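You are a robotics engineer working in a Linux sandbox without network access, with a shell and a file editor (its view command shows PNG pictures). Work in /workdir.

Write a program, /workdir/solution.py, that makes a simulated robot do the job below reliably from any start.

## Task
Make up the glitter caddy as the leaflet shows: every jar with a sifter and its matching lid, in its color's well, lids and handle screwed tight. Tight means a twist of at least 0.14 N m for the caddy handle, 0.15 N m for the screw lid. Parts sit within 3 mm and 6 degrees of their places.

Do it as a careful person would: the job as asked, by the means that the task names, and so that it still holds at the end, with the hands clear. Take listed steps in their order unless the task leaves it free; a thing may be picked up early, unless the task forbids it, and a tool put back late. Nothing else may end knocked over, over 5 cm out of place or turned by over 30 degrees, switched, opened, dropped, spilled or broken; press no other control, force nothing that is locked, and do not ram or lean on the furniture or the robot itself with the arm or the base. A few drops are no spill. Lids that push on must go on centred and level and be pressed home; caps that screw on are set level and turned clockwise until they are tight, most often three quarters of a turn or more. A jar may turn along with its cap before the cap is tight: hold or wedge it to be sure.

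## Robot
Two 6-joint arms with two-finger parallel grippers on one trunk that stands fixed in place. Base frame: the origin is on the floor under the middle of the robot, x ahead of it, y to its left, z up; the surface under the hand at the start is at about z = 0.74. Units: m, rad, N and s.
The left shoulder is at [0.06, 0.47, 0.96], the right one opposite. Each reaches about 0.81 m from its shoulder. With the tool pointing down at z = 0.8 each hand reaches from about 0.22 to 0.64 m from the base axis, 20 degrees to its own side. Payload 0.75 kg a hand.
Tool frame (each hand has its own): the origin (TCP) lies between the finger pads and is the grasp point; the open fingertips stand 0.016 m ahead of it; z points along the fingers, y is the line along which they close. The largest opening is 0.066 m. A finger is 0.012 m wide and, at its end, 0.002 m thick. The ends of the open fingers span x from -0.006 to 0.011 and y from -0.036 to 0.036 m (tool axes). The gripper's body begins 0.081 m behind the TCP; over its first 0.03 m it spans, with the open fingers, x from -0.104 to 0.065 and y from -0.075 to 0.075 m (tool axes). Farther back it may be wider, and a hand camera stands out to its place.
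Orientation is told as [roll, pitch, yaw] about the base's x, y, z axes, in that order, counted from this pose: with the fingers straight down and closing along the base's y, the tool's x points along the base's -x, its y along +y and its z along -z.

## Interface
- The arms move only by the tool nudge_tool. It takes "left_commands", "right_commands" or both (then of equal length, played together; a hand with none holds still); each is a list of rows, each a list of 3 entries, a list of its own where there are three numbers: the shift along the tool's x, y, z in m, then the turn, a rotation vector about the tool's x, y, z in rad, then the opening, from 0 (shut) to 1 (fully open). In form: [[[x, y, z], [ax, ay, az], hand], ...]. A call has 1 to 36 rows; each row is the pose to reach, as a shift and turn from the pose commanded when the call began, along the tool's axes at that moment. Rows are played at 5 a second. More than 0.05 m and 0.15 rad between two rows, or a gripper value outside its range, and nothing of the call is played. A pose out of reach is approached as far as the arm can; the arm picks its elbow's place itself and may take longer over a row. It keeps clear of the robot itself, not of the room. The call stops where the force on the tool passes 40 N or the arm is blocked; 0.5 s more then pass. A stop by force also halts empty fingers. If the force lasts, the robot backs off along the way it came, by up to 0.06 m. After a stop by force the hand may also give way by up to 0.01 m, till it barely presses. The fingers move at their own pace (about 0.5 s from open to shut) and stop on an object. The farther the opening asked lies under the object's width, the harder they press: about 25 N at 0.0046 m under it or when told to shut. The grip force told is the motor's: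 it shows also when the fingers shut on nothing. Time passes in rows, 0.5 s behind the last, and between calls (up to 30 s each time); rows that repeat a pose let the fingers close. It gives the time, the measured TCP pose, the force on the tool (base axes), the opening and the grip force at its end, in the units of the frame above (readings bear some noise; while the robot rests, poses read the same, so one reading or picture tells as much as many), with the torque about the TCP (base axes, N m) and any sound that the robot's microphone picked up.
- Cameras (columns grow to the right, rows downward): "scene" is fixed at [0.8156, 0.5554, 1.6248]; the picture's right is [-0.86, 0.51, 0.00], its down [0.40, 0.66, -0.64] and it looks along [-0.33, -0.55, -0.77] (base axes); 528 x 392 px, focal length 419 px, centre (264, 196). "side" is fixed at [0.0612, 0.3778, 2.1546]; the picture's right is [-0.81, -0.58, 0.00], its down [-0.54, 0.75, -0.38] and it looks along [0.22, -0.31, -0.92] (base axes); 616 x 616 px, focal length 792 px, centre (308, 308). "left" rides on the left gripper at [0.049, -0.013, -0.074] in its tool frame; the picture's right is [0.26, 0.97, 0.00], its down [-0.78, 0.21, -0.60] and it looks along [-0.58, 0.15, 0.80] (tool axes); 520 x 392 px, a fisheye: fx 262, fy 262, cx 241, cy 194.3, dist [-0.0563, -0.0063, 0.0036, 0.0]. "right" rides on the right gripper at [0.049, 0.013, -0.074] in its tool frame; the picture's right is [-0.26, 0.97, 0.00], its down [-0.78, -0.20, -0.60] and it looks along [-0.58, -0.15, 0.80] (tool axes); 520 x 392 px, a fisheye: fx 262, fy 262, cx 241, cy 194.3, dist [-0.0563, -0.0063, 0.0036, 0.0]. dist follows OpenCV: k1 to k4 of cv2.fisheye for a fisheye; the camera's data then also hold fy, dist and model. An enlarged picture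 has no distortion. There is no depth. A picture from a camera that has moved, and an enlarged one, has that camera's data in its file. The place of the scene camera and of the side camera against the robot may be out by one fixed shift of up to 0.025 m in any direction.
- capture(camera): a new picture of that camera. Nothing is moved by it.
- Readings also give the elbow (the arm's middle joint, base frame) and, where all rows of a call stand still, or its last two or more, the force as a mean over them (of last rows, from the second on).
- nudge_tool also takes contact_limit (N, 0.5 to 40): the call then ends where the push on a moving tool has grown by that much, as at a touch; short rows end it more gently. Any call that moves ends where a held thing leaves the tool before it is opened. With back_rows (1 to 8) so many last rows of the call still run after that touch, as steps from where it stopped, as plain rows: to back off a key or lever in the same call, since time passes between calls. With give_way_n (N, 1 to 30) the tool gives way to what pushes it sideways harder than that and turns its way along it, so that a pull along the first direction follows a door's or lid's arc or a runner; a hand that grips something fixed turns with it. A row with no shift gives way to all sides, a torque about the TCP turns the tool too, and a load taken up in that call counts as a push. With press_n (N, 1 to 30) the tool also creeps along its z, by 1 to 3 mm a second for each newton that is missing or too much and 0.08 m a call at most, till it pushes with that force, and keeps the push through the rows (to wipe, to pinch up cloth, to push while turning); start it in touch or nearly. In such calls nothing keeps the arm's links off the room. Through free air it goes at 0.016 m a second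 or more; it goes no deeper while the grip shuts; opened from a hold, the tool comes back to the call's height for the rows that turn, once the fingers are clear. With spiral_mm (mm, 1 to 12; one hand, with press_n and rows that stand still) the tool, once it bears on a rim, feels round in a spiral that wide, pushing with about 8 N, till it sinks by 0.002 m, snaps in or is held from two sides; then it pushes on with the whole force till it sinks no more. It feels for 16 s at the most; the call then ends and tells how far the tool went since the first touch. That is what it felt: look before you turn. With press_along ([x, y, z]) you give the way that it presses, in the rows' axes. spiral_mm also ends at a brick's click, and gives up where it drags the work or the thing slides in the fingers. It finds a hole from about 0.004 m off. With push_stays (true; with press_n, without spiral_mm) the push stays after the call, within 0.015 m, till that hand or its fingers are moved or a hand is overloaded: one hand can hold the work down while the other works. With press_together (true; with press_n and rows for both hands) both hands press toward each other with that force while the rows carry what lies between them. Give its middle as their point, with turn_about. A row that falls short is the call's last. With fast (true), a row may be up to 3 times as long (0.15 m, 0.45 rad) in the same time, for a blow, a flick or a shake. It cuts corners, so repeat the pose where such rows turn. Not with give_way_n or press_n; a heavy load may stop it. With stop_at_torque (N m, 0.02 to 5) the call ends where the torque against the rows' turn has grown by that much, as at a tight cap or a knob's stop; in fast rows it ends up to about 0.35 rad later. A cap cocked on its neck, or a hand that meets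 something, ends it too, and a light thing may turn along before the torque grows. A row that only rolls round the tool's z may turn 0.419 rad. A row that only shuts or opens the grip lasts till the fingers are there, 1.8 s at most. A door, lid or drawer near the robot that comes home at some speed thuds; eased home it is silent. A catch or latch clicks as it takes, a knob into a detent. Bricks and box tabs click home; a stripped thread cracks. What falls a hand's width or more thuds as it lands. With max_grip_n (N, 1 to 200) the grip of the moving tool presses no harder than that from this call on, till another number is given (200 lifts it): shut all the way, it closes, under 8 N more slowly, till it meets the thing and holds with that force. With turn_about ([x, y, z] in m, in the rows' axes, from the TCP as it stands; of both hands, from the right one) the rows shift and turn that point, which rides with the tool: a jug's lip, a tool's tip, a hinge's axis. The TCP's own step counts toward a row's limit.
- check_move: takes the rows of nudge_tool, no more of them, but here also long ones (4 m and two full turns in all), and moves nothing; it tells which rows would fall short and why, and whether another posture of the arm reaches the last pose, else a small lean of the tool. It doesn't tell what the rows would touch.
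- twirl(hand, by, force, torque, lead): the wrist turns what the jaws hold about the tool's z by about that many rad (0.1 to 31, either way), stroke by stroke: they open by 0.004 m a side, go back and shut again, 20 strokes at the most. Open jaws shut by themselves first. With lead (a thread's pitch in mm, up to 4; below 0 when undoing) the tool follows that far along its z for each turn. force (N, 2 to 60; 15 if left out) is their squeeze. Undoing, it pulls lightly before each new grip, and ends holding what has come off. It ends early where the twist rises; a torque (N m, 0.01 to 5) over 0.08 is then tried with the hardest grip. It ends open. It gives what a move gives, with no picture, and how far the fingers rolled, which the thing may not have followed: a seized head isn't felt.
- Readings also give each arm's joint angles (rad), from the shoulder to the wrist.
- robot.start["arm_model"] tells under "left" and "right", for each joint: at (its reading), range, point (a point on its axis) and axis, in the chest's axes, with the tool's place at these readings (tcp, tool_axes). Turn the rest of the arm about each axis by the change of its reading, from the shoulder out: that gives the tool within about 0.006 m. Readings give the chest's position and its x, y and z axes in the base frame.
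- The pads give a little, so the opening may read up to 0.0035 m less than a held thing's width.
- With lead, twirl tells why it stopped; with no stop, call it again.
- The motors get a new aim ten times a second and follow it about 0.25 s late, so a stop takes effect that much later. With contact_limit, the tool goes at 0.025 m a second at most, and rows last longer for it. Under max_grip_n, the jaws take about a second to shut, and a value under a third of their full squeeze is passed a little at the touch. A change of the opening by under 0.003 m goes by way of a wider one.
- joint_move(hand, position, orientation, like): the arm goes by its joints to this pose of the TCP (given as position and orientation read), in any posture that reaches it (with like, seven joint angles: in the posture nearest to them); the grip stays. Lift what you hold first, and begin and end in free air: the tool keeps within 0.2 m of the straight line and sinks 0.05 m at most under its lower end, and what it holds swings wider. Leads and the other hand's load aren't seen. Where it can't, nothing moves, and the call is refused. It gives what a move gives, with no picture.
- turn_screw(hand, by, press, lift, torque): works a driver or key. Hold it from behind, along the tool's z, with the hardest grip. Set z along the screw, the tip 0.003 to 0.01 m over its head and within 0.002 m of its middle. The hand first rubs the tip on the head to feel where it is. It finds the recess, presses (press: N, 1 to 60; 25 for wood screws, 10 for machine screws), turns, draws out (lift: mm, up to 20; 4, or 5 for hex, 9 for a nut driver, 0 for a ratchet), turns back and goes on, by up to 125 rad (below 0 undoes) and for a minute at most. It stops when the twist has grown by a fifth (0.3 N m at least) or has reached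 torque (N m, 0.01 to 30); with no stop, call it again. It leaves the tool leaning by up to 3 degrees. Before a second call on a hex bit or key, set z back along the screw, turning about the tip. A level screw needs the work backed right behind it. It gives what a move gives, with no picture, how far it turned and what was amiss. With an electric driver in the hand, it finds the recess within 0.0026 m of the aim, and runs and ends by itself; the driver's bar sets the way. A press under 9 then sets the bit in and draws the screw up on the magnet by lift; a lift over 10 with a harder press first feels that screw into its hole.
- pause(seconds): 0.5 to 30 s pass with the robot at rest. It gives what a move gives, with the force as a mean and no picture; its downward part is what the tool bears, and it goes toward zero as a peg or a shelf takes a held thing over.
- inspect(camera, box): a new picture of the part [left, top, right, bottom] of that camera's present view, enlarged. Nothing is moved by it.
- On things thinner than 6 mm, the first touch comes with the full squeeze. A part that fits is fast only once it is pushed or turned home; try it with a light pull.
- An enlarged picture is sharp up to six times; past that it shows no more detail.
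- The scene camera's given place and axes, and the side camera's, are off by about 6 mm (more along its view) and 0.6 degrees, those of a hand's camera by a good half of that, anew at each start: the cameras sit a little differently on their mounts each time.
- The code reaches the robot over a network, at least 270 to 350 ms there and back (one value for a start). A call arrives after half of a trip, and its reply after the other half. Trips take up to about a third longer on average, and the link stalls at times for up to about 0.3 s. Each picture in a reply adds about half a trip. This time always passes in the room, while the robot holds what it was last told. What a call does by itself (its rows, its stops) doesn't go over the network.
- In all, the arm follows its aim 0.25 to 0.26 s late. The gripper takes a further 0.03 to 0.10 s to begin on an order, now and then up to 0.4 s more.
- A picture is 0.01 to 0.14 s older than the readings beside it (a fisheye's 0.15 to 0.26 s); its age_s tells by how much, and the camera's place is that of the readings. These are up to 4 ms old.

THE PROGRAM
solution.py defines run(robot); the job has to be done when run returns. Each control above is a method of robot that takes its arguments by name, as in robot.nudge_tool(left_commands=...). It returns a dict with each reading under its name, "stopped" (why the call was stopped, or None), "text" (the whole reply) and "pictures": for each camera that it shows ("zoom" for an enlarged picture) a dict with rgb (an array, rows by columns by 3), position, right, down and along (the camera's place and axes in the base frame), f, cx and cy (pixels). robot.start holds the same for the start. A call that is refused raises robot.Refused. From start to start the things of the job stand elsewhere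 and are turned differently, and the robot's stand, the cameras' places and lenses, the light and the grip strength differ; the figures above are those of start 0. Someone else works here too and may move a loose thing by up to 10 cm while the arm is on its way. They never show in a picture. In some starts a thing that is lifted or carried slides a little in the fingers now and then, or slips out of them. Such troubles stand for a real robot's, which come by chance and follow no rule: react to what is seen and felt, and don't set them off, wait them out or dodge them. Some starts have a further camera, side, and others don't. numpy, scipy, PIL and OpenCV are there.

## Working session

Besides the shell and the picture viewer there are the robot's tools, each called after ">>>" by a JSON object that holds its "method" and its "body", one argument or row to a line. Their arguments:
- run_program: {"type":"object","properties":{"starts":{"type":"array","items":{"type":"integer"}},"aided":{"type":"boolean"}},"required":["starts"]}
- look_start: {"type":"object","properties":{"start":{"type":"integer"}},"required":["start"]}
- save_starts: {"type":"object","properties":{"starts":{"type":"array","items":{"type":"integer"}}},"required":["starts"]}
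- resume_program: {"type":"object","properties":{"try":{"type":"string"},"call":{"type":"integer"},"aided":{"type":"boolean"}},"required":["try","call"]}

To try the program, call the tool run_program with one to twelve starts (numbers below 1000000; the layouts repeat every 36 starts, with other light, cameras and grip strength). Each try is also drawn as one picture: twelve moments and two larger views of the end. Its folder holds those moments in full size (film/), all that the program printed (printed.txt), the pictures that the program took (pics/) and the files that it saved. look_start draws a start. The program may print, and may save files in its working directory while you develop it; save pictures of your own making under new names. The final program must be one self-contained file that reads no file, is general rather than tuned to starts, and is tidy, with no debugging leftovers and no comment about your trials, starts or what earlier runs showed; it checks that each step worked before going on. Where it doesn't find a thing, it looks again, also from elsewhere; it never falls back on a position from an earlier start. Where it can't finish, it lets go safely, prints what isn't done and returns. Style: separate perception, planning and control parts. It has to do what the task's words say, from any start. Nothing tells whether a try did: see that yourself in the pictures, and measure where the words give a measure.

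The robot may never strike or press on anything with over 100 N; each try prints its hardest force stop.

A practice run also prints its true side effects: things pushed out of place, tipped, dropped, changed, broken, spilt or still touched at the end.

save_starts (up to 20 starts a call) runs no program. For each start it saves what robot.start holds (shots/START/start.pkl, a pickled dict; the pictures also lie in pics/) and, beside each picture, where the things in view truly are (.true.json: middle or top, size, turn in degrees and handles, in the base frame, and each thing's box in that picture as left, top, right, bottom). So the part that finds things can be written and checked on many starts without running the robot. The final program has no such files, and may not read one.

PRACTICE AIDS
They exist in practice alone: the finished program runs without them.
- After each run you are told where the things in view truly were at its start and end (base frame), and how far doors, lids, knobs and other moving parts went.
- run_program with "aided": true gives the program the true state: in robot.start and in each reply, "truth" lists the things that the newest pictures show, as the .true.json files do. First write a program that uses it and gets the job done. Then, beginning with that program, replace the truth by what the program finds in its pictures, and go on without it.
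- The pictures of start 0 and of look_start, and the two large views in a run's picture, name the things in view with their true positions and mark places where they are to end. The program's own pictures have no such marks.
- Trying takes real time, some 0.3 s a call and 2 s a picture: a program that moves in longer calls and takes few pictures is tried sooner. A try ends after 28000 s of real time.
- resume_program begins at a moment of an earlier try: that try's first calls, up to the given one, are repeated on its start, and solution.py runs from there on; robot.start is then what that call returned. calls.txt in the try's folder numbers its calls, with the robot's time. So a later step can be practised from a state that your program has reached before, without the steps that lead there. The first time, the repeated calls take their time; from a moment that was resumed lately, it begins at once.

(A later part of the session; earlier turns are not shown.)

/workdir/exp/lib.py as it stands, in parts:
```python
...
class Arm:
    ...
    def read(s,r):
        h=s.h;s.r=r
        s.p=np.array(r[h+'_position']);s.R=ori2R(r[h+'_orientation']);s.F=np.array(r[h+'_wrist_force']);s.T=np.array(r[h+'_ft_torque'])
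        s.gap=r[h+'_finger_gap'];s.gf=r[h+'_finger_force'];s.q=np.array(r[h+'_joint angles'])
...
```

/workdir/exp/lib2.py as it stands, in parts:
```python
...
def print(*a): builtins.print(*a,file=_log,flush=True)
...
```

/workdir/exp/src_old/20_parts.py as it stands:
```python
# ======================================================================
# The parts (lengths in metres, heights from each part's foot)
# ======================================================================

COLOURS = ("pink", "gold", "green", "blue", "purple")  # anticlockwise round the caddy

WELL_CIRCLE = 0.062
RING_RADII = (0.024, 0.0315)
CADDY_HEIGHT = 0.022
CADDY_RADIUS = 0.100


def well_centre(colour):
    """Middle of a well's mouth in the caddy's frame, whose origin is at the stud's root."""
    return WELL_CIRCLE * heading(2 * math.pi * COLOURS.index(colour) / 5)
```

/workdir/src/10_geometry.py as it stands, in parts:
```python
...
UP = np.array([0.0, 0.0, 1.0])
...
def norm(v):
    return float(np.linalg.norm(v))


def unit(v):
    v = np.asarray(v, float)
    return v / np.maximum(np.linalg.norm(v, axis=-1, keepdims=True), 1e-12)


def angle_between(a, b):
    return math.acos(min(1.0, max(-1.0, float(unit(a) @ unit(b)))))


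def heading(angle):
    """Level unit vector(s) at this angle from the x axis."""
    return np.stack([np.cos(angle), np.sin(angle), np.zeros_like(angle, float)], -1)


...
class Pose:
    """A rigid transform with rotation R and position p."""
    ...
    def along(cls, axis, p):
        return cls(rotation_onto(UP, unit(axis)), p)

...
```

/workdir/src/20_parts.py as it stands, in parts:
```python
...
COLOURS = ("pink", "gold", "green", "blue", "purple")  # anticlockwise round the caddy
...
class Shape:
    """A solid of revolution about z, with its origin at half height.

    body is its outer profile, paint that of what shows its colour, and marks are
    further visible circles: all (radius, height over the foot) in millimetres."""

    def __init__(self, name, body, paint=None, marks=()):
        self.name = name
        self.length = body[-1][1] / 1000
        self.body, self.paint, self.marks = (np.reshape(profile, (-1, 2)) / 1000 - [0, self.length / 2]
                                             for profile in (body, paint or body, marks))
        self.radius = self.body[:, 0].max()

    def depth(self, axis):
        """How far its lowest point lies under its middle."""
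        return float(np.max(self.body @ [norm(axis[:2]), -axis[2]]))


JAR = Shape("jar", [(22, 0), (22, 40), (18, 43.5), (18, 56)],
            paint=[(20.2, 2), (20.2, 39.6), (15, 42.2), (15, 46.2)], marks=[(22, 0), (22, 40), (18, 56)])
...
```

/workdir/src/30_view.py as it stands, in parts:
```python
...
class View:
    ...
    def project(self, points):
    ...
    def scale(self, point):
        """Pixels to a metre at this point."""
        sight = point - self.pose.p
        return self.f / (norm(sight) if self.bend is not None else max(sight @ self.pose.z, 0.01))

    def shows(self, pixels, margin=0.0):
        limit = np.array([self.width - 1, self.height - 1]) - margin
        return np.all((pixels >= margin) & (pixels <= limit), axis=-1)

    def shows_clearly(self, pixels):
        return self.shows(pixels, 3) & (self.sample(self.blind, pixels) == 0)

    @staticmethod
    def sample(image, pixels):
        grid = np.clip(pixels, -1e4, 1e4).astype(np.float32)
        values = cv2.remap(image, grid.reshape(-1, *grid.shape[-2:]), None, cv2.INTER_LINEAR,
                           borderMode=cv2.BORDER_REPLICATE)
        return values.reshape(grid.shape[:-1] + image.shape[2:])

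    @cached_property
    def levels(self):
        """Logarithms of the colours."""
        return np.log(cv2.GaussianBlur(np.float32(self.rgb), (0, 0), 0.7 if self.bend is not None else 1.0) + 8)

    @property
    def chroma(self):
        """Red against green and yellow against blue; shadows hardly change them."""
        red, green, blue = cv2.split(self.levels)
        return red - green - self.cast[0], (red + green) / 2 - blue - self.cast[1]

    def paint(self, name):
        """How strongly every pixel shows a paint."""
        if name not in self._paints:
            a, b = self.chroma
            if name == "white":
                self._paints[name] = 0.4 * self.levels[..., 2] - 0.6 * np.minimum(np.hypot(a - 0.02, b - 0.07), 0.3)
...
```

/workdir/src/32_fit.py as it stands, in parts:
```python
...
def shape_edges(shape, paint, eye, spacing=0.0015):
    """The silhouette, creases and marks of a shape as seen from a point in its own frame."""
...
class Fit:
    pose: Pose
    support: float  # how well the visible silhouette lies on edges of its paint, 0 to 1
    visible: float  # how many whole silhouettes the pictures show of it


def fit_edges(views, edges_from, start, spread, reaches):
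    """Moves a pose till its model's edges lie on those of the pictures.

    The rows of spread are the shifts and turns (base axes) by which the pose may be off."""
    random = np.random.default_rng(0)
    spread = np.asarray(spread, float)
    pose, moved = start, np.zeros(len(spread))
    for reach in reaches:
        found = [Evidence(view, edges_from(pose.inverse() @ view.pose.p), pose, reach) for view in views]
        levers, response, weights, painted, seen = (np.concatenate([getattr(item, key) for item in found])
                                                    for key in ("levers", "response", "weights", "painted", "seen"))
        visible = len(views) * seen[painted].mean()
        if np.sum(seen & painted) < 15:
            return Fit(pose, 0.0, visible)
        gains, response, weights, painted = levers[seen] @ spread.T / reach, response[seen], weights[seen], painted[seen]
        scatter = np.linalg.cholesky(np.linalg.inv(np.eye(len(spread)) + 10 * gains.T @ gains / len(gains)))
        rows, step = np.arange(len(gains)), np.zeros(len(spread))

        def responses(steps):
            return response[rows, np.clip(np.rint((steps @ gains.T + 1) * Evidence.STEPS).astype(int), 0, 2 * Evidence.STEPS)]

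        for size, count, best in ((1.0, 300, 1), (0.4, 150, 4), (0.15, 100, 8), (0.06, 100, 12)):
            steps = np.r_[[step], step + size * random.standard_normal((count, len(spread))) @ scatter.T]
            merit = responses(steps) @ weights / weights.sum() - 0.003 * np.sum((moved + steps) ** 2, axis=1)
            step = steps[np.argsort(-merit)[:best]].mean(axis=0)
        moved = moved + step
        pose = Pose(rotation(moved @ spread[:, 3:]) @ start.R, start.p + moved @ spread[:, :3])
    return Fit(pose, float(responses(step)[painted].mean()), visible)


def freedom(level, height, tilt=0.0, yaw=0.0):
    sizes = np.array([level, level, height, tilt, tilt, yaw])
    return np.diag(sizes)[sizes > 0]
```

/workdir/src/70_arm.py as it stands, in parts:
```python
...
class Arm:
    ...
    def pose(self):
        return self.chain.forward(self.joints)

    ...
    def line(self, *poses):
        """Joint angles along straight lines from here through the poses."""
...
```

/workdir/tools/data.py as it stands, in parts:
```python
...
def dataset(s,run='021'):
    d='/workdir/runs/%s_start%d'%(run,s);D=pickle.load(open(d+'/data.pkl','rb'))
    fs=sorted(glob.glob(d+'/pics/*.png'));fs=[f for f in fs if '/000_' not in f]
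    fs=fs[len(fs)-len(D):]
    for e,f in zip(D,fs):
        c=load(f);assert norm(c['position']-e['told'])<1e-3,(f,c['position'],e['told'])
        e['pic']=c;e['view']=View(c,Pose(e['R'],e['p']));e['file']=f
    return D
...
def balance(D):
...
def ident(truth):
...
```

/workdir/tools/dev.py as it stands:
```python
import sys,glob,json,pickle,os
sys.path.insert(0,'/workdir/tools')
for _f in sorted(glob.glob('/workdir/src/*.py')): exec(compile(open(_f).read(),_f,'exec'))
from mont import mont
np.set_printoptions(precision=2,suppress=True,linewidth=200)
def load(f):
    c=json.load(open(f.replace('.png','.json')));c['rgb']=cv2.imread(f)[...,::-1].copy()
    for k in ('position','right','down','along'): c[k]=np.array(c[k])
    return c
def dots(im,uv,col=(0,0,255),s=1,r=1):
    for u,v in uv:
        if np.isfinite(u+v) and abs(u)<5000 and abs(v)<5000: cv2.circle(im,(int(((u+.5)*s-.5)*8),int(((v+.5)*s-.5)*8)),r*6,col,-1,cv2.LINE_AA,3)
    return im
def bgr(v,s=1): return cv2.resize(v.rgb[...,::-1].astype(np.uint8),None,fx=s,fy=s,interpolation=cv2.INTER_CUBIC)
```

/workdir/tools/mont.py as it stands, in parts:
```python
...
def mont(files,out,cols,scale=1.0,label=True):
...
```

View /workdir/view/a.png

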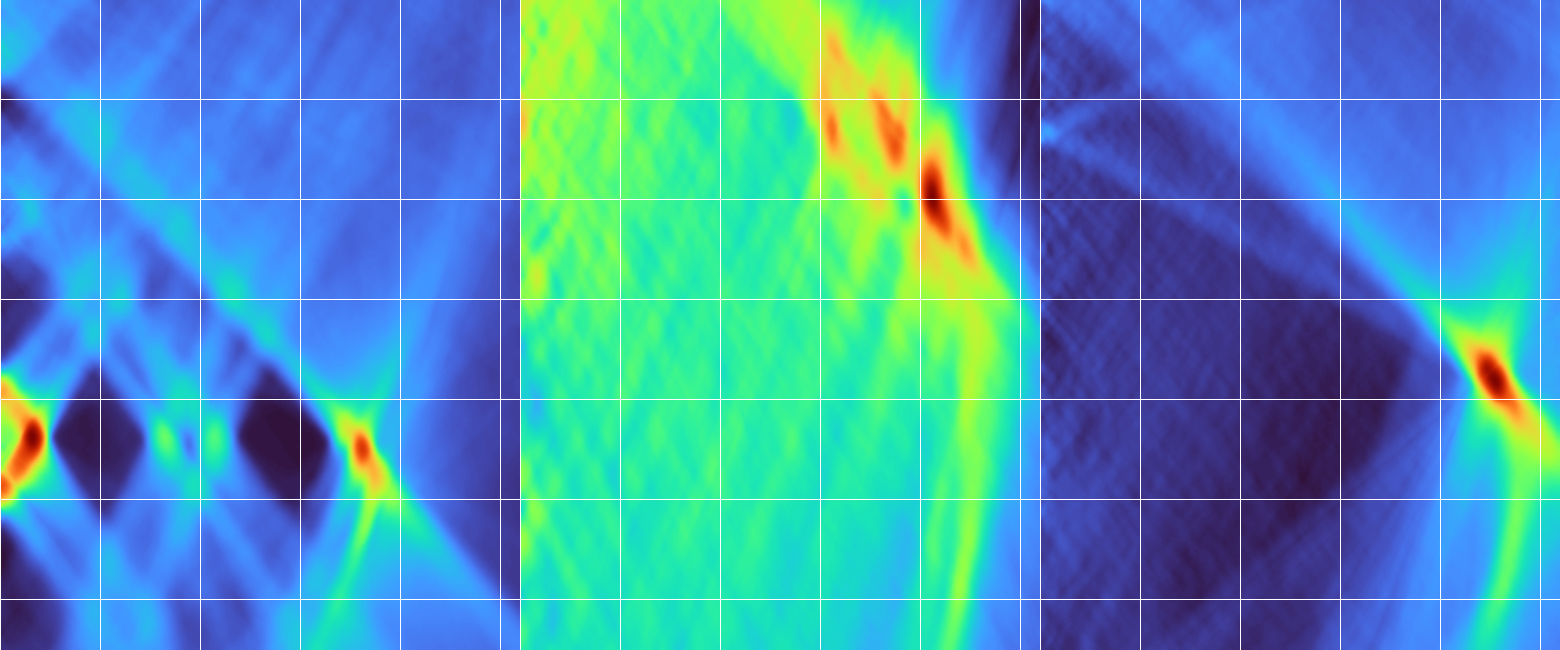

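```bash
cd /workdir && python3 - <<'E'
import re
s=open('src/20_parts.py').read()
i=s.index('JAR = Shape')
s=s[:i]+'''JAR = Shape("jar", [(22, 0), (22, 40), (18, 43.5), (18, 56)], bulk=34,
            paint=[(20.4, 2), (20.4, 39.8), (15.6, 42.2), (15.6, 46.5)], marks=[(22, 0), (18.6, 45.3), (15.9, 55.5)])
SIFTER = Shape("sifter", [(14.5, 0), (14.5, 5.5), (18, 5.6), (18, 15.4)], bulk=13, marks=[(1.6, 15.7)] * 2)
LID = Shape("lid", [(23, 0), (23, 22)], bulk=16, paint=[(22.6, 0), (22.6, 21.5)])
HANDLE = Shape("handle", [(10.5, 0), (10.5, 14), (7.3, 25), (7.3, 82), (17, 95), (17, 102), (12, 109), (5, 112)], bulk=98)


@dataclass(eq=False)
class Part:
    shape: Shape
    paint: str
    pose: Pose = None  # where it lies loose, if that is known

    def __str__(self):
        return f"{self.paint} {self.shape.name}"

    def edges(self, eye):
        return shape_edges(self.shape, self.paint, eye)


'''
s=s.replace('''def __init__(self, name, body, paint=None, marks=()):''','''def __init__(self, name, body, bulk, paint=None, marks=()):''').replace('''        self.radius = self.body[:, 0].max()
''','''        self.radius = self.body[:, 0].max()
        self.bulk = bulk / 1000 - self.length / 2
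''').replace('''    further visible circles: all (radius, height over the foot) in millimetres."""''','''    further visible circles: all (radius, height over the foot) in millimetres.
    bulk is the height at which most of its colour is seen from above."""''')
open('src/20_parts.py','w').write(s)
s=open('src/32_fit.py').read()
s=s.replace('''    support: float  # how well the visible silhouette lies on edges of its paint, 0 to 1
''','''    support: float  # how well its visible edges lie on those of the pictures, 0 to 1
''').replace("float(responses(step)[painted].mean())","float(responses(step) @ weights / weights.sum())").replace("gains, response, weights, painted = levers[seen] @ spread.T / reach, response[seen], weights[seen], painted[seen]","gains, response, weights = levers[seen] @ spread.T / reach, response[seen], weights[seen]")
open('src/32_fit.py','w').write(s)
E
cat > src/36_table.py <<'E'
# ======================================================================
# Perception: the table and what lies on it
# ======================================================================

TABLE_TOP = 0.740
MAT_TOP = 0.748


class Grid:
    """Square cells over all of the table that the hands can reach."""

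    CELL = 0.003
    CORNER = np.array([0.15, -0.75])
    SHAPE = (270, 480)
    POINTS = np.dstack([CORNER + CELL * np.indices(SHAPE).transpose(1, 2, 0), np.zeros(SHAPE)])

    @classmethod
    def at(cls, layer, points):
        index = np.clip(np.rint((points[..., :2] - cls.CORNER) / cls.CELL), 0, np.array(cls.SHAPE) - 1).astype(int)
        return layer[index[..., 0], index[..., 1]]

    @classmethod
    def disc(cls, radius):
        return cv2.getStructuringElement(cv2.MORPH_ELLIPSE, (1 + 2 * round(radius / cls.CELL),) * 2)


def shows_mat(view):
    a, b = view.chroma
    return ((np.abs(a + 0.06) < 0.07) & (np.abs(b - a - 0.04) < 0.08)).astype(np.float32)


class Mat:
    """Where the work mat covers the table."""

    def __init__(self, views):
        votes = np.zeros(Grid.SHAPE)
        for view in views:
            pixels = view.project(Grid.POINTS + UP * MAT_TOP)
            votes += (view.sample(shows_mat(view), pixels) - 0.5) * view.shows_clearly(pixels)
        covered = cv2.morphologyEx((votes > 0).astype(np.uint8), cv2.MORPH_OPEN, Grid.disc(0.015))
        _, labels, stats, _ = cv2.connectedComponentsWithStats((votes > 0).astype(np.uint8))
        cells = np.argwhere((labels == 1 + stats[1:, cv2.CC_STAT_AREA].argmax()) & (covered > 0))
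        corners = cv2.boxPoints(cv2.minAreaRect(np.float32(cells[:, ::-1])))
        inside = cv2.fillConvexPoly(np.zeros(Grid.SHAPE, np.uint8), np.rint(corners).astype(np.int32), 1) > 0
        self.margin = Grid.CELL * (ndimage.distance_transform_edt(inside) - ndimage.distance_transform_edt(~inside))
        self.inward = np.dstack([*np.gradient(ndimage.gaussian_filter(self.margin, 2)), np.zeros(Grid.SHAPE)])
        self.ground = np.where(inside, MAT_TOP, TABLE_TOP)

    def rest(self, shape, axis, point):
        """The pose of a shape that stands on the ground with this axis, its middle over the point."""
        low = point + shape.radius * unit(axis * [1, 1, 0]) * axis[2] - axis * shape.length / 2 * abs(axis[2])
        return Pose.along(axis, [*point[:2], Grid.at(self.ground, low) + shape.depth(axis)])


def find_spots(views, paints):
    """For each paint, the points where the views agree on a round patch of it, best first."""
    levels = (0.762, 0.785, 0.82, 0.845)
    inner, outer = np.pad(Grid.disc(0.015), 5), Grid.disc(0.030) - np.pad(Grid.disc(0.024), 2)
    kernel = inner / inner.sum() - outer / outer.sum()
    scores = np.zeros((len(paints), len(levels), *Grid.SHAPE), np.float32)
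    for k, z in enumerate(levels):
        count = np.zeros(Grid.SHAPE, np.float32)
        for view in views:
            pixels = view.project(Grid.POINTS + UP * z)
            seen = cv2.erode(view.shows_clearly(pixels).astype(np.uint8), Grid.disc(0.015))
            count += seen
            for score, paint in zip(scores, paints):
                score[k] += seen * np.minimum(cv2.filter2D(view.sample(view.paint(paint), pixels), -1, kernel), 0.3)
        scores[:, k] /= count + 0.3
    spots = {}
    for score, paint in zip(scores, paints):
        score = score if paint == "brown" else score[:2]
        best = score.max(axis=0)
        peaks = np.argwhere((best == cv2.dilate(best, Grid.disc(0.03))) & (best > 0.06))
        spots[paint] = [Grid.POINTS[i, j] + UP * levels[score[:, i, j].argmax()]
                        for i, j in sorted(peaks, key=lambda cell: -best[tuple(cell)])]
    return spots


def leaning(tilt, direction):
    return math.cos(tilt) * UP + math.sin(tilt) * unit(direction)


def fit_loose(part, views, mat, spot):
    """The pose of a loose part near a spot: upright, tilted on the mat's edge, or any other way up."""
    shape = part.shape
    views = sorted((view for view in views if view.shows_clearly(view.project(spot + 0.012 * heading(np.arange(6.0)))).any()),
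                   key=lambda view: -view.scale(spot))[:4]
    if not views:
        return Fit(Pose(p=spot), 0.0, 0.0)
    coarse, fine = (0.016, 0.008), (0.004, 0.003)
    fits = [(fit_edges(views, part.edges, mat.rest(shape, UP, spot), freedom(0.008, 0.002), coarse + fine), 0.05)]
    if -shape.radius - 0.012 < Grid.at(mat.margin, spot) < 0.008:
        outward = -unit(Grid.at(mat.inward, spot))
        spread = np.r_[freedom(0.008, 0.002, 0.02), [np.r_[0, 0, 0, 0.1 * np.cross(UP, outward)]]]
        fits += [(fit_edges(views, part.edges, mat.rest(shape, leaning(tilt, outward), spot), spread, coarse + fine), 0.04)
                 for tilt in (0.22, 0.45)]
    if max(fit.support for fit, _ in fits) < GOOD:
        axes = [-UP] + [leaning(tilt, heading(k * math.pi / 6)) for tilt in (0.6, 1.55) for k in range(12)]
        starts = [mat.rest(shape, axis, spot - shape.bulk * axis) for axis in axes]
        rough = [fit_edges(views, part.edges, start, freedom(0.01, 0.005, 0.2, 0.25), coarse) for start in starts]
        fits += [(fit_edges(views, part.edges, fit.pose, freedom(0.005, 0.004, 0.15, 0.15), coarse[1:] + fine), 0.0)
                 for fit in sorted(rough, key=lambda fit: -fit.support)[:3]]
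    return max(fits, key=lambda entry: entry[0].support + entry[1])[0]


GOOD = 0.55
E
cat > tools/s1.py <<'E'
exec(open('/workdir/tools/data.py').read())
ims=[]
for s in map(int,sys.argv[1:]):
    D=dataset(s);balance(D);S=[d['view'] for d in D if d['tag']=='survey'];T=ident(D[0]['truth']);C=np.array(D[0]['truth'][0]['centre'])
    t0=time.time();mat=Mat(S);P=Grid.POINTS[mat.margin>0];print(s,'mat',P.min(0)*1e3,P.max(0)*1e3,time.time()-t0)
    spots=find_spots(S,COLOURS+('white','brown'));print(time.time()-t0,{k:len(v) for k,v in spots.items()})
    for paint,sp in spots.items():
        for k,p in enumerate([p for p in sp if norm((p-C)[:2])>.1][:10 if paint=='white' else 4]):
            t=[t for t in T if norm((t[2]['centre']-p)[:2])<(.06 if t[0] is HANDLE else .02) and t[1]==paint];o=''
            for shape in {'white':[SIFTER],'brown':[HANDLE]}.get(paint,[JAR,LID]):
                F=fit_loose(Part(shape,paint),S,mat,p);o+=' %s s%.2f v%.1f t%3.0f'%(shape.name[0],F.support,F.visible,np.degrees(angle_between(F.pose.z,UP)))
                if t and t[0][0] is shape: o+=' %s'%np.round((F.pose.p-t[0][2]['centre'])*1000)
            print(paint[:4],np.round(p[:2]*1000),'%s t%d'%(t[0][0].name,t[0][2]['tilt']) if t else '--',o)
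    print(time.time()-t0)
E
python3 tools/s1.py 4 0
```

```text
4 mat [ 255. -528.    0.] [621. 336.   0.] 0.3472714424133301
3.3399455547332764 {'pink': 9, 'gold': 36, 'green': 71, 'blue': 116, 'purple': 72, 'white': 164, 'brown': 10}
pink [ 627. -360.] lid t12  j s0.42 v2.7 t168 l s0.76 v2.7 t 11 [5. 5. 0.]
pink [ 753. -195.] --  j s0.47 v1.7 t 40 l s0.31 v1.8 t 94
pink [360.  75.] jar t0  j s0.57 v2.0 t  0 [1. 3. 1.] l s0.48 v2.0 t  8
pink [726. -48.] --  j s0.37 v2.0 t 88 l s0.32 v2.0 t 87
gold [ 717. -165.] --  j s0.48 v2.0 t 35 l s0.38 v2.0 t 41
gold [ 720. -162.] --  j s0.50 v2.0 t 33 l s0.38 v2.0 t 35
gold [ 483. -492.] lid t0  j s0.49 v2.7 t176 l s0.77 v2.7 t  0 [6. 4. 1.]
gold [669. 276.] --  j s0.36 v2.1 t 39 l s0.33 v2.2 t 41
gree [ 675. -186.] --  j s0.37 v2.0 t  0 l s0.38 v2.0 t116
gree [ 675. -183.] --  j s0.46 v2.2 t 42 l s0.33 v2.2 t104
gree [ 675. -180.] --  j s0.45 v2.2 t 41 l s0.33 v2.2 t104
gree [ 678. -189.] --  j s0.47 v2.0 t 36 l s0.36 v2.0 t 70
blue [486.  66.] jar t0  j s0.60 v4.0 t179 [  1.   4. -15.] l s0.44 v4.0 t  9
blue [486.  69.] jar t0  j s0.60 v4.0 t180 [  1.   4. -15.] l s0.43 v4.0 t  7
blue [486.  72.] jar t0  j s0.60 v4.0 t180 [  1.   4. -15.] l s0.43 v4.0 t 13
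blue [489.  66.] jar t0  j s0.60 v4.0 t179 [  1.   4. -15.] l s0.43 v4.0 t  8
purp [ 255. -123.] jar t12  j s0.60 v2.0 t179 [  1.   2. -16.] l s0.42 v2.0 t  0
purp [ 255. -120.] jar t12  j s0.52 v2.0 t  0 [ 1.  2. -2.] l s0.42 v2.0 t  0
purp [ 255. -117.] jar t12  j s0.59 v2.0 t177 [  1.   1. -16.] l s0.42 v2.0 t  0
purp [ 258. -126.] jar t12  j s0.59 v2.0 t177 [  1.   1. -17.] l s0.42 v2.0 t  0
whit [ 597. -291.] sifter t0  s s0.67 v3.0 t  0 [ 5.  5. -1.]
whit [273.  -6.] sifter t28  s s0.70 v2.0 t 28 [1. 2. 0.]
whit [ 321. -297.] sifter t0  s s0.74 v3.0 t  0 [ 5.  3. -0.]
whit [ 699. -621.] --  s s0.37 v1.0 t 70
whit [ 699. -618.] --  s s0.45 v1.0 t 67
whit [ 702. -621.] --  s s0.40 v1.0 t113
whit [ 705. -621.] --  s s0.36 v1.0 t 86
whit [ 708. -621.] --  s s0.35 v1.0 t112
whit [ 732. -633.] --  s s0.32 v1.0 t125
whit [ 747. -645.] --  s s0.33 v1.0 t 79
brow [ 615. -618.] handle t86  h s0.44 v1.0 t 81 [ 8.  4. -5.]
brow [957. -48.] --  h s0.27 v0.5 t 33
brow [711. -39.] --  h s0.27 v1.8 t171
brow [888.  15.] --  h s0.29 v0.8 t 39
41.243752002716064
0 mat [ 336. -474.    0.] [672. 384.   0.] 0.32031989097595215
3.096487283706665 {'pink': 63, 'gold': 47, 'green': 61, 'blue': 68, 'purple': 93, 'white': 199, 'brown': 6}
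pink [ 333. -282.] lid t20  j s0.38 v2.7 t175 l s0.59 v2.8 t 14 [7. 5. 0.]
pink [ 333. -279.] lid t20  j s0.41 v2.6 t179 l s0.59 v2.8 t 13 [7. 5. 0.]
pink [ 333. -276.] lid t20  j s0.41 v2.6 t178 l s0.59 v2.8 t 24 [7. 5. 1.]
pink [ 333. -273.] lid t20  j s0.40 v2.7 t177 l s0.58 v2.8 t 14 [7. 5. 0.]
gold [720. 330.] --  j s0.38 v2.0 t163 l s0.33 v2.0 t101
gold [ 483. -339.] lid t0  j s0.42 v2.7 t173 l s0.69 v2.9 t  0 [7. 5. 1.]
gold [ 849. -537.] --  j s0.44 v1.1 t 56 l s0.36 v1.2 t 40
gold [483.  99.] jar t0  j s0.51 v3.6 t  0 [2. 6. 2.] l s0.40 v3.6 t 23
gree [ 408. -426.] lid t0  j s0.43 v2.0 t166 l s0.73 v2.0 t  0 [7. 6. 0.]
gree [ 411. -429.] lid t0  j s0.47 v2.0 t167 l s0.74 v2.0 t  0 [7. 6. 0.]
gree [ 411. -426.] lid t0  j s0.47 v2.0 t167 l s0.73 v2.0 t  0 [7. 6. 0.]
gree [ 414. -432.] lid t0  j s0.47 v2.0 t167 l s0.74 v2.0 t  0 [7. 6. 0.]
blue [ 342. -198.] lid t0  j s0.45 v2.0 t170 l s0.69 v2.0 t 11 [8. 5. 1.]
blue [ 342. -195.] lid t0  j s0.45 v2.0 t171 l s0.69 v2.0 t 11 [8. 5. 1.]
blue [ 345. -198.] lid t0  j s0.45 v2.0 t171 l s0.67 v2.0 t  0 [7. 6. 2.]
blue [ 345. -195.] lid t0  j s0.51 v2.0 t164 l s0.66 v2.0 t  0 [7. 6. 2.]
purp [ 516. -222.] --  j s0.39 v3.7 t163 l s0.70 v3.9 t  0
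purp [ 516. -219.] --  j s0.46 v3.9 t166 l s0.70 v3.9 t  0
purp [ 519. -222.] --  j s0.40 v3.8 t167 l s0.70 v3.9 t  0
purp [ 519. -219.] --  j s0.49 v3.9 t167 l s0.70 v3.9 t  0
whit [ 720. -426.] --  s s0.26 v1.9 t  0
whit [ 720. -423.] --  s s0.26 v1.9 t  0
whit [ 720. -420.] --  s s0.26 v1.9 t  0
whit [ 579. -420.] sifter t0  s s0.63 v3.0 t  0 [8. 7. 1.]
whit [ 720. -477.] --  s s0.29 v2.0 t  0
whit [ 762. -168.] --  s s0.26 v2.1 t  0
whit [708.  69.] --  s s0.33 v2.0 t107
whit [540. 384.] sifter t0  s s0.69 v2.0 t  0 [-2.  6.  2.]
whit [ 753. -510.] --  s s0.44 v2.0 t114
whit [150. -87.] --  s s0.18 v0.4 t  0
brow [ 777. -444.] --  h s0.47 v1.0 t 63
brow [765.  48.] --  h s0.29 v2.0 t 28
brow [870. 117.] --  h s0.22 v2.0 t 92
brow [ 678. -447.] handle t38  h s0.41 v1.9 t 33 [6. 8. 3.]
37.037805795669556
```

```bash
cd /workdir && cat > tools/p2.py <<'E'
exec(open('/workdir/tools/data.py').read())
ims=[]
for s in (0,4,13,23):
    D=dataset(s);balance(D);S=[d['view'] for d in D if d['tag']=='survey']
    for v in (S[2],S[9]):
        a,b=v.chroma;ims.append(bgr(v))
        for m in ((a+.15)/.5,(b-2*a+.1)/.4): ims.append(cv2.applyColorMap(np.clip(m*255,0,255).astype(np.uint8),cv2.COLORMAP_TURBO))
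mont(ims,'view/a.png',6,.5)
E
python3 tools/p2.py
```

```text
(no output)
```

View /workdir/view/a.png

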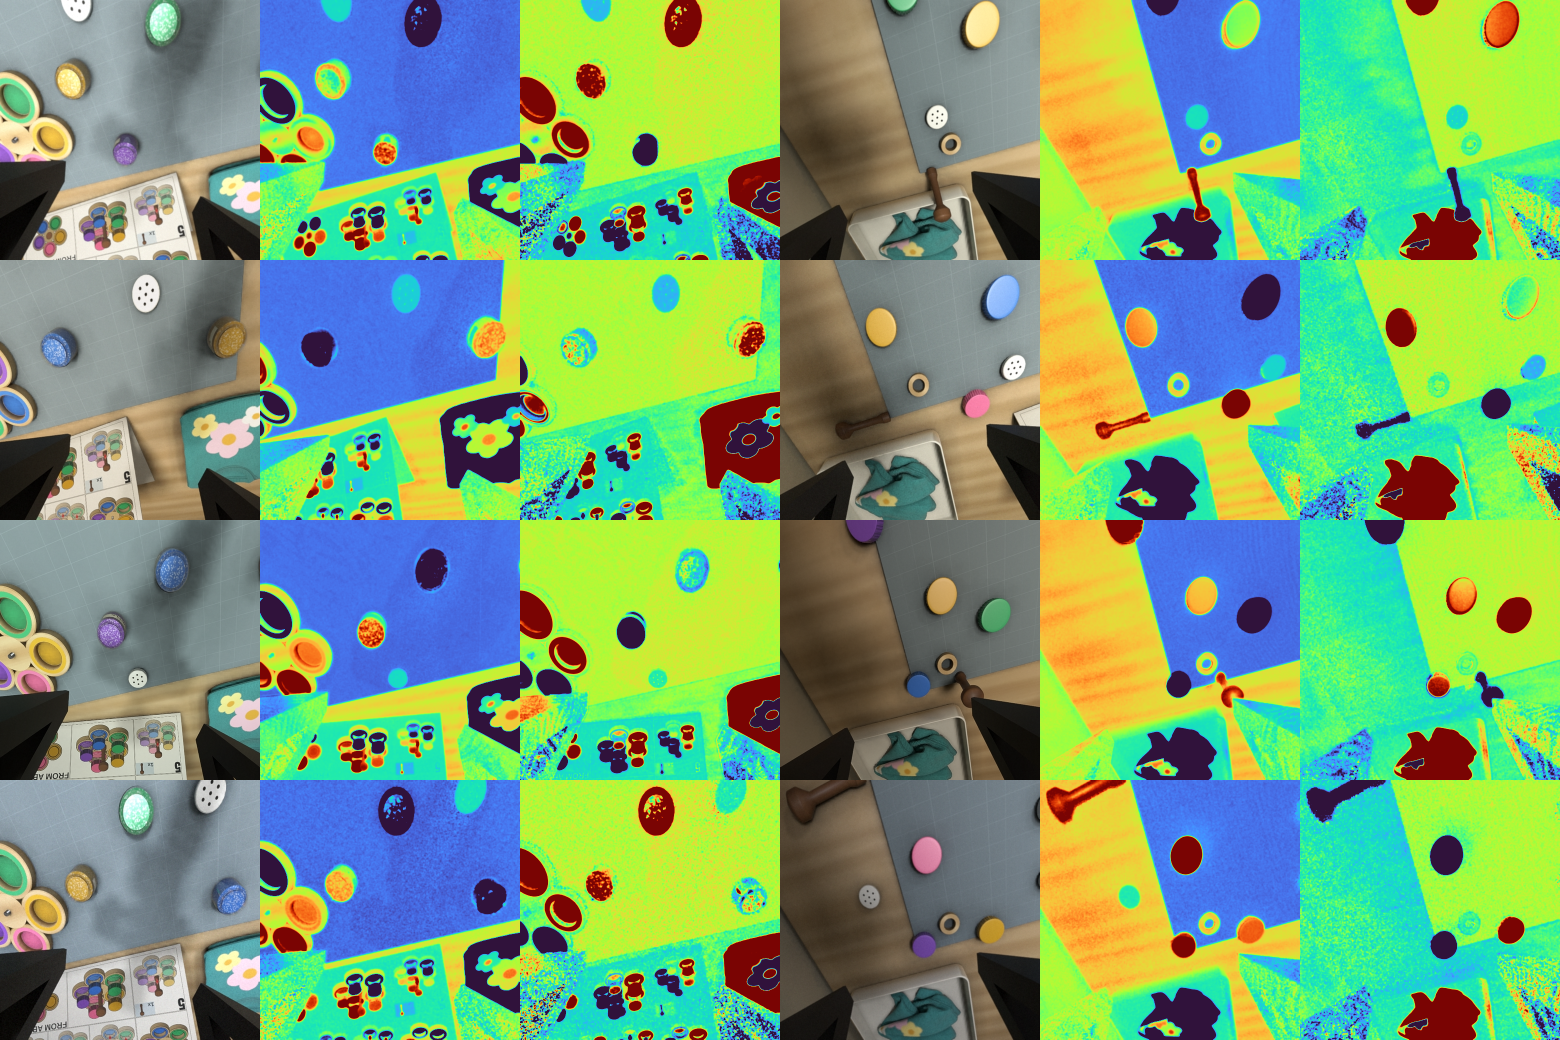

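```bash
cd /workdir && python3 - <<'E'
s=open('src/30_view.py').read()
s=s.replace('''    @cached_property
    def blind(self):''','''    @cached_property
    def ground(self):
        """Where the picture shows the mat, and where bare wood."""
        a, b = (cv2.blur(channel, (3, 3)) for channel in self.chroma)
        return (np.uint8((np.abs(a + 0.08) < 0.05) & (np.abs(b - 2 * a - 0.11) < 0.07)),
                np.uint8((np.abs(a - 0.2) < 0.11) & (np.abs(b - 2 * a - 0.05) < 0.09)))

    @cached_property
    def blind(self):''')
open('src/30_view.py','w').write(s)
s=open('src/32_fit.py').read()
s=s.replace("gains, response, weights = levers[seen] @ spread.T / reach, response[seen], weights[seen]","gains, response, weights = levers[seen] @ spread.T / reach, response[seen], weights[seen] / np.sum(seen & painted)")
s=s.replace("responses(steps) @ weights / weights.sum() -","responses(steps) @ weights -").replace("float(responses(step) @ weights / weights.sum())","float((responses(step) - 0.25 * ~painted[seen]) @ weights)")
open('src/32_fit.py','w').write(s)
s=open('src/36_table.py').read()
i=s.index('def shows_mat');j=s.index('class Mat')
s=s[:i]+s[j:]
s=s.replace('shows_mat(view)','view.ground[0]').replace('cv2.MORPH_OPEN, Grid.disc(0.015))\n        _,','cv2.MORPH_OPEN, Grid.disc(0.021))\n        _,')
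i=s.index('def find_spots');j=s.index('def leaning')
s=s[:i]+'''def find_spots(views, paints):
    """For each paint, the points where the views agree on a patch of it amid bare ground, best first."""
    levels = (0.762, 0.785, 0.82, 0.845)
    inner, outer = (patch / np.float32(patch.sum()) for patch in
                    (Grid.disc(0.015), Grid.disc(0.033) - np.pad(Grid.disc(0.027), 2)))
    scores = np.zeros((len(paints), len(levels), *Grid.SHAPE), np.float32)
    for k, z in enumerate(levels):
        count = np.zeros(Grid.SHAPE, np.float32)
        for view in views:
            pixels = np.float32(view.project(Grid.POINTS + UP * z))
            clear = np.float32(view.shows_clearly(pixels))
            seen, around = cv2.filter2D(clear, -1, inner) > 0.8, cv2.filter2D(clear, -1, outer) + 0.01
            bare = cv2.filter2D(clear * view.sample(np.maximum(*view.ground), pixels), -1, outer) / around
            count += seen
            for score, paint in zip(scores, paints):
                if k < 2 or paint == "brown":
                    strength = view.sample(view.paint(paint), pixels)
                    excess = cv2.filter2D(strength, -1, inner) - cv2.filter2D(strength * clear, -1, outer) / around
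                    score[k] += seen * np.tanh(excess / 0.25) * (1 if k > 1 else np.minimum(1.5 * bare, 1))
        scores[:, k] /= count + 0.3
    spots = {}
    for score, paint in zip(scores, paints):
        best = score.max(axis=0)
        peaks = np.argwhere((best == cv2.dilate(best, Grid.disc(0.03))) & (best > 0.15))
        spots[paint] = [Grid.POINTS[i, j] + UP * levels[score[:, i, j].argmax()]
                        for i, j in sorted(peaks, key=lambda cell: -best[tuple(cell)])]
    return spots


'''+s[j:]
open('src/36_table.py','w').write(s)
E
sed -i 's/\[:10 if paint/[:8 if paint/; s/else 4\])/else 3])/' tools/s1.py; (python3 tools/s1.py 4 > /tmp/o4 &  python3 tools/s1.py 13 > /tmp/o13; wait; cat /tmp/o4 /tmp/o13)
```

```text
4 mat [ 285. -525.    0.] [618. 333.   0.] 0.3649134635925293
3.0826475620269775 {'pink': 4, 'gold': 7, 'green': 8, 'blue': 11, 'purple': 10, 'white': 152, 'brown': 17}
pink [ 630. -360.] lid t12  j s0.60 v2.7 t 11 l s0.88 v2.7 t 11 [5. 5. 0.]
pink [363.  75.] jar t0  j s1.07 v2.0 t  0 [1. 3. 1.] l s0.53 v2.0 t  8
pink [ 753. -192.] --  j s0.83 v1.7 t 37 l s0.33 v1.8 t 46
gold [ 486. -489.] lid t0  j s0.59 v2.6 t  0 l s0.87 v2.7 t  0 [6. 4. 1.]
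gold [543. 309.] jar t0  j s0.89 v3.8 t  0 [-2.  4.  0.] l s0.40 v3.9 t 17
gold [ 723. -159.] --  j s0.57 v2.0 t  0 l s0.40 v2.0 t 38
gree [ 312. -384.] lid t0  j s0.59 v2.0 t  0 l s0.86 v2.0 t  0 [5. 3. 1.]
gree [420. 363.] --  j s0.59 v1.9 t 87 l s0.34 v1.9 t 89
gree [918. 276.] --  j s0.69 v0.8 t 81 l s0.42 v0.9 t 71
blue [492.  72.] jar t0  j s0.97 v4.0 t  0 [1. 4. 0.] l s0.48 v4.0 t  8
blue [ 501. -312.] lid t0  j s0.56 v3.0 t 14 l s0.87 v3.0 t  0 [5. 4. 0.]
blue [ 675. -222.] --  j s0.70 v2.0 t 34 l s0.37 v2.0 t 98
purp [ 390. -450.] --  j s0.67 v2.0 t171 l s0.87 v2.0 t  0
purp [ 267. -123.] jar t12  j s0.93 v2.0 t 12 [3. 2. 1.] l s0.46 v2.0 t  0
purp [732. 687.] --  j s0.70 v0.4 t 46 l s0.64 v0.6 t 65
whit [ 597. -294.] sifter t0  s s0.86 v3.3 t  0 [ 5.  5. -1.]
whit [276.  -6.] sifter t28  s s0.93 v2.0 t 29 [1. 2. 0.]
whit [ 318. -297.] sifter t0  s s0.98 v3.0 t  0 [ 5.  3. -0.]
whit [ 675. -270.] --  s s0.33 v2.7 t119
whit [648. -15.] --  s s0.39 v1.4 t  5
whit [465. 210.] sifter t0  s s0.91 v3.2 t  0 [-1.  4.  0.]
whit [423. 384.] --  s s0.71 v1.5 t 91
whit [273. 108.] sifter t22  s s0.88 v1.0 t 20 [ 0.  2. -1.]
brow [ 615. -618.] handle t86  h s0.45 v1.0 t 81 [ 8.  4. -5.]
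brow [708. -45.] --  h s0.27 v1.8 t171
brow [888.  15.] --  h s0.29 v0.8 t 39
53.04271578788757
13 mat [ 330. -477.    0.] [663. 381.   0.] 0.3626728057861328
3.115609645843506 {'pink': 4, 'gold': 6, 'green': 8, 'blue': 8, 'purple': 4, 'white': 146, 'brown': 6}
pink [ 372. -357.] lid t0  j s0.63 v2.0 t  0 l s0.89 v2.0 t  0 [-1.  2.  2.]
pink [519. 381.] jar t0  j s1.15 v2.0 t  0 [-5.  4.  0.] l s0.48 v2.0 t  3
pink [783. -99.] --  j s0.55 v2.9 t 48 l s0.24 v3.0 t 78
gold [ 519. -402.] lid t0  j s0.76 v3.7 t 28 l s0.85 v3.7 t  0 [-0.  3.  1.]
gold [306. 288.] jar t13  j s0.91 v2.0 t 12 [-4.  2. -1.] l s0.38 v2.0 t 20
gold [ 879. -570.] --  j s0.70 v1.1 t 90 l s0.34 v1.2 t 67
gree [ 564. -318.] lid t0  j s0.57 v2.4 t 17 l s0.84 v2.4 t  0 [-1.  3.  0.]
gree [390. 414.] jar t90  j s0.69 v1.0 t  0 [-9.  1.  9.] l s0.54 v1.0 t116
gree [726. -78.] --  j s0.62 v1.4 t 83 l s0.42 v1.2 t 91
blue [ 642. -465.] lid t0  j s0.72 v2.4 t170 l s0.92 v2.4 t  0 [-0.  4.  0.]
blue [483. 240.] jar t0  j s1.04 v3.5 t  0 [-4.  3. -1.] l s0.48 v3.5 t 11
blue [ 699. -132.] --  j s0.73 v2.0 t 39 l s0.43 v1.7 t106
purp [ 408. -480.] --  j s0.62 v2.2 t 27 l s0.88 v2.4 t 18
purp [537. 138.] jar t0  j s0.95 v2.9 t  0 [-3.  4. -0.] l s0.45 v2.8 t  9
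purp [ 750. -144.] --  j s0.76 v2.0 t 40 l s0.35 v1.9 t 37
whit [ 321. -255.] sifter t24  s s0.99 v2.5 t 23 [-1.  2. -0.]
whit [633. 153.] sifter t0  s s0.91 v2.2 t  0 [-3.  4. -1.]
whit [ 642. -462.] --  s s0.43 v2.0 t 21
whit [ 444. -213.] sifter t0  s s0.94 v3.0 t  0 [-2.  2. -1.]
whit [ 693. -171.] --  s s0.38 v2.5 t 80
whit [276. 192.] --  s s0.30 v1.7 t 68
whit [717.  75.] --  s s0.39 v2.0 t 18
whit [360. 198.] sifter t0  s s0.93 v2.3 t  0 [-4.  2. -2.]
brow [ 657. -387.] handle t0  h s0.45 v1.7 t  0 [-0.  3.  1.]
brow [771.  36.] --  h s0.27 v2.0 t 30
brow [750. 156.] --  h s0.22 v2.0 t 41
57.50764083862305
```

```bash
cd /workdir && cat > tools/h1.py <<'E'
exec(open('/workdir/tools/data.py').read())
ims=[]
for s in (23,4):
    D=dataset(s);balance(D);d=[d for d in D if d['tag']=='caddy handle'][0];S=[e['view'] for e in D if e['tag']=='survey'];mat=Mat(S)
    p=find_spots(S,['brown'])['brown'][0];F=fit_loose(Part(HANDLE,'brown'),S+[d['view']],mat,p);print(F.pose.p-d['P'],F.pose.z,F.support)
    for v in [d['view']]+[v for v in S if v.shows(v.project(F.pose.p),40)][:1]:
        c=F.pose.p;ax=F.pose.z;sd=unit(np.cross(ax,c-v.pose.p));print(angle_between(ax,c-v.pose.p)*57.3)
        u,w=np.meshgrid(np.arange(-.066,.074,.0001),np.arange(-.02,.02,.0001));im=v.sample(v.rgb,v.project(c+u[...,None]*ax+w[...,None]*sd))[...,::-1]
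        im=(255*(im/200).clip(0,1)**.7).astype(np.uint8).copy()
        for x in range(0,1400,100): cv2.line(im,(x,0),(x,30),(255,255,0))
        for sg in (-1,1): cv2.polylines(im,[np.int32(np.c_[HANDLE.body[:,1]*1e4+660,200+sg*HANDLE.body[:,0]*1e4])],False,(0,255,255))
        ims.append(im)
mont(ims,'view/a.png',1,.8)
E
python3 tools/h1.py
```

```text
[ 0.  0. -0.] [ 0.06 -0.98  0.17] 0.4603709428607258
82.34510846691147
86.54230855381786
[ 0.01  0.01 -0.  ] [-0.02 -0.99  0.15] 0.44576520832028943
99.01423162763786
81.48757042237438
```

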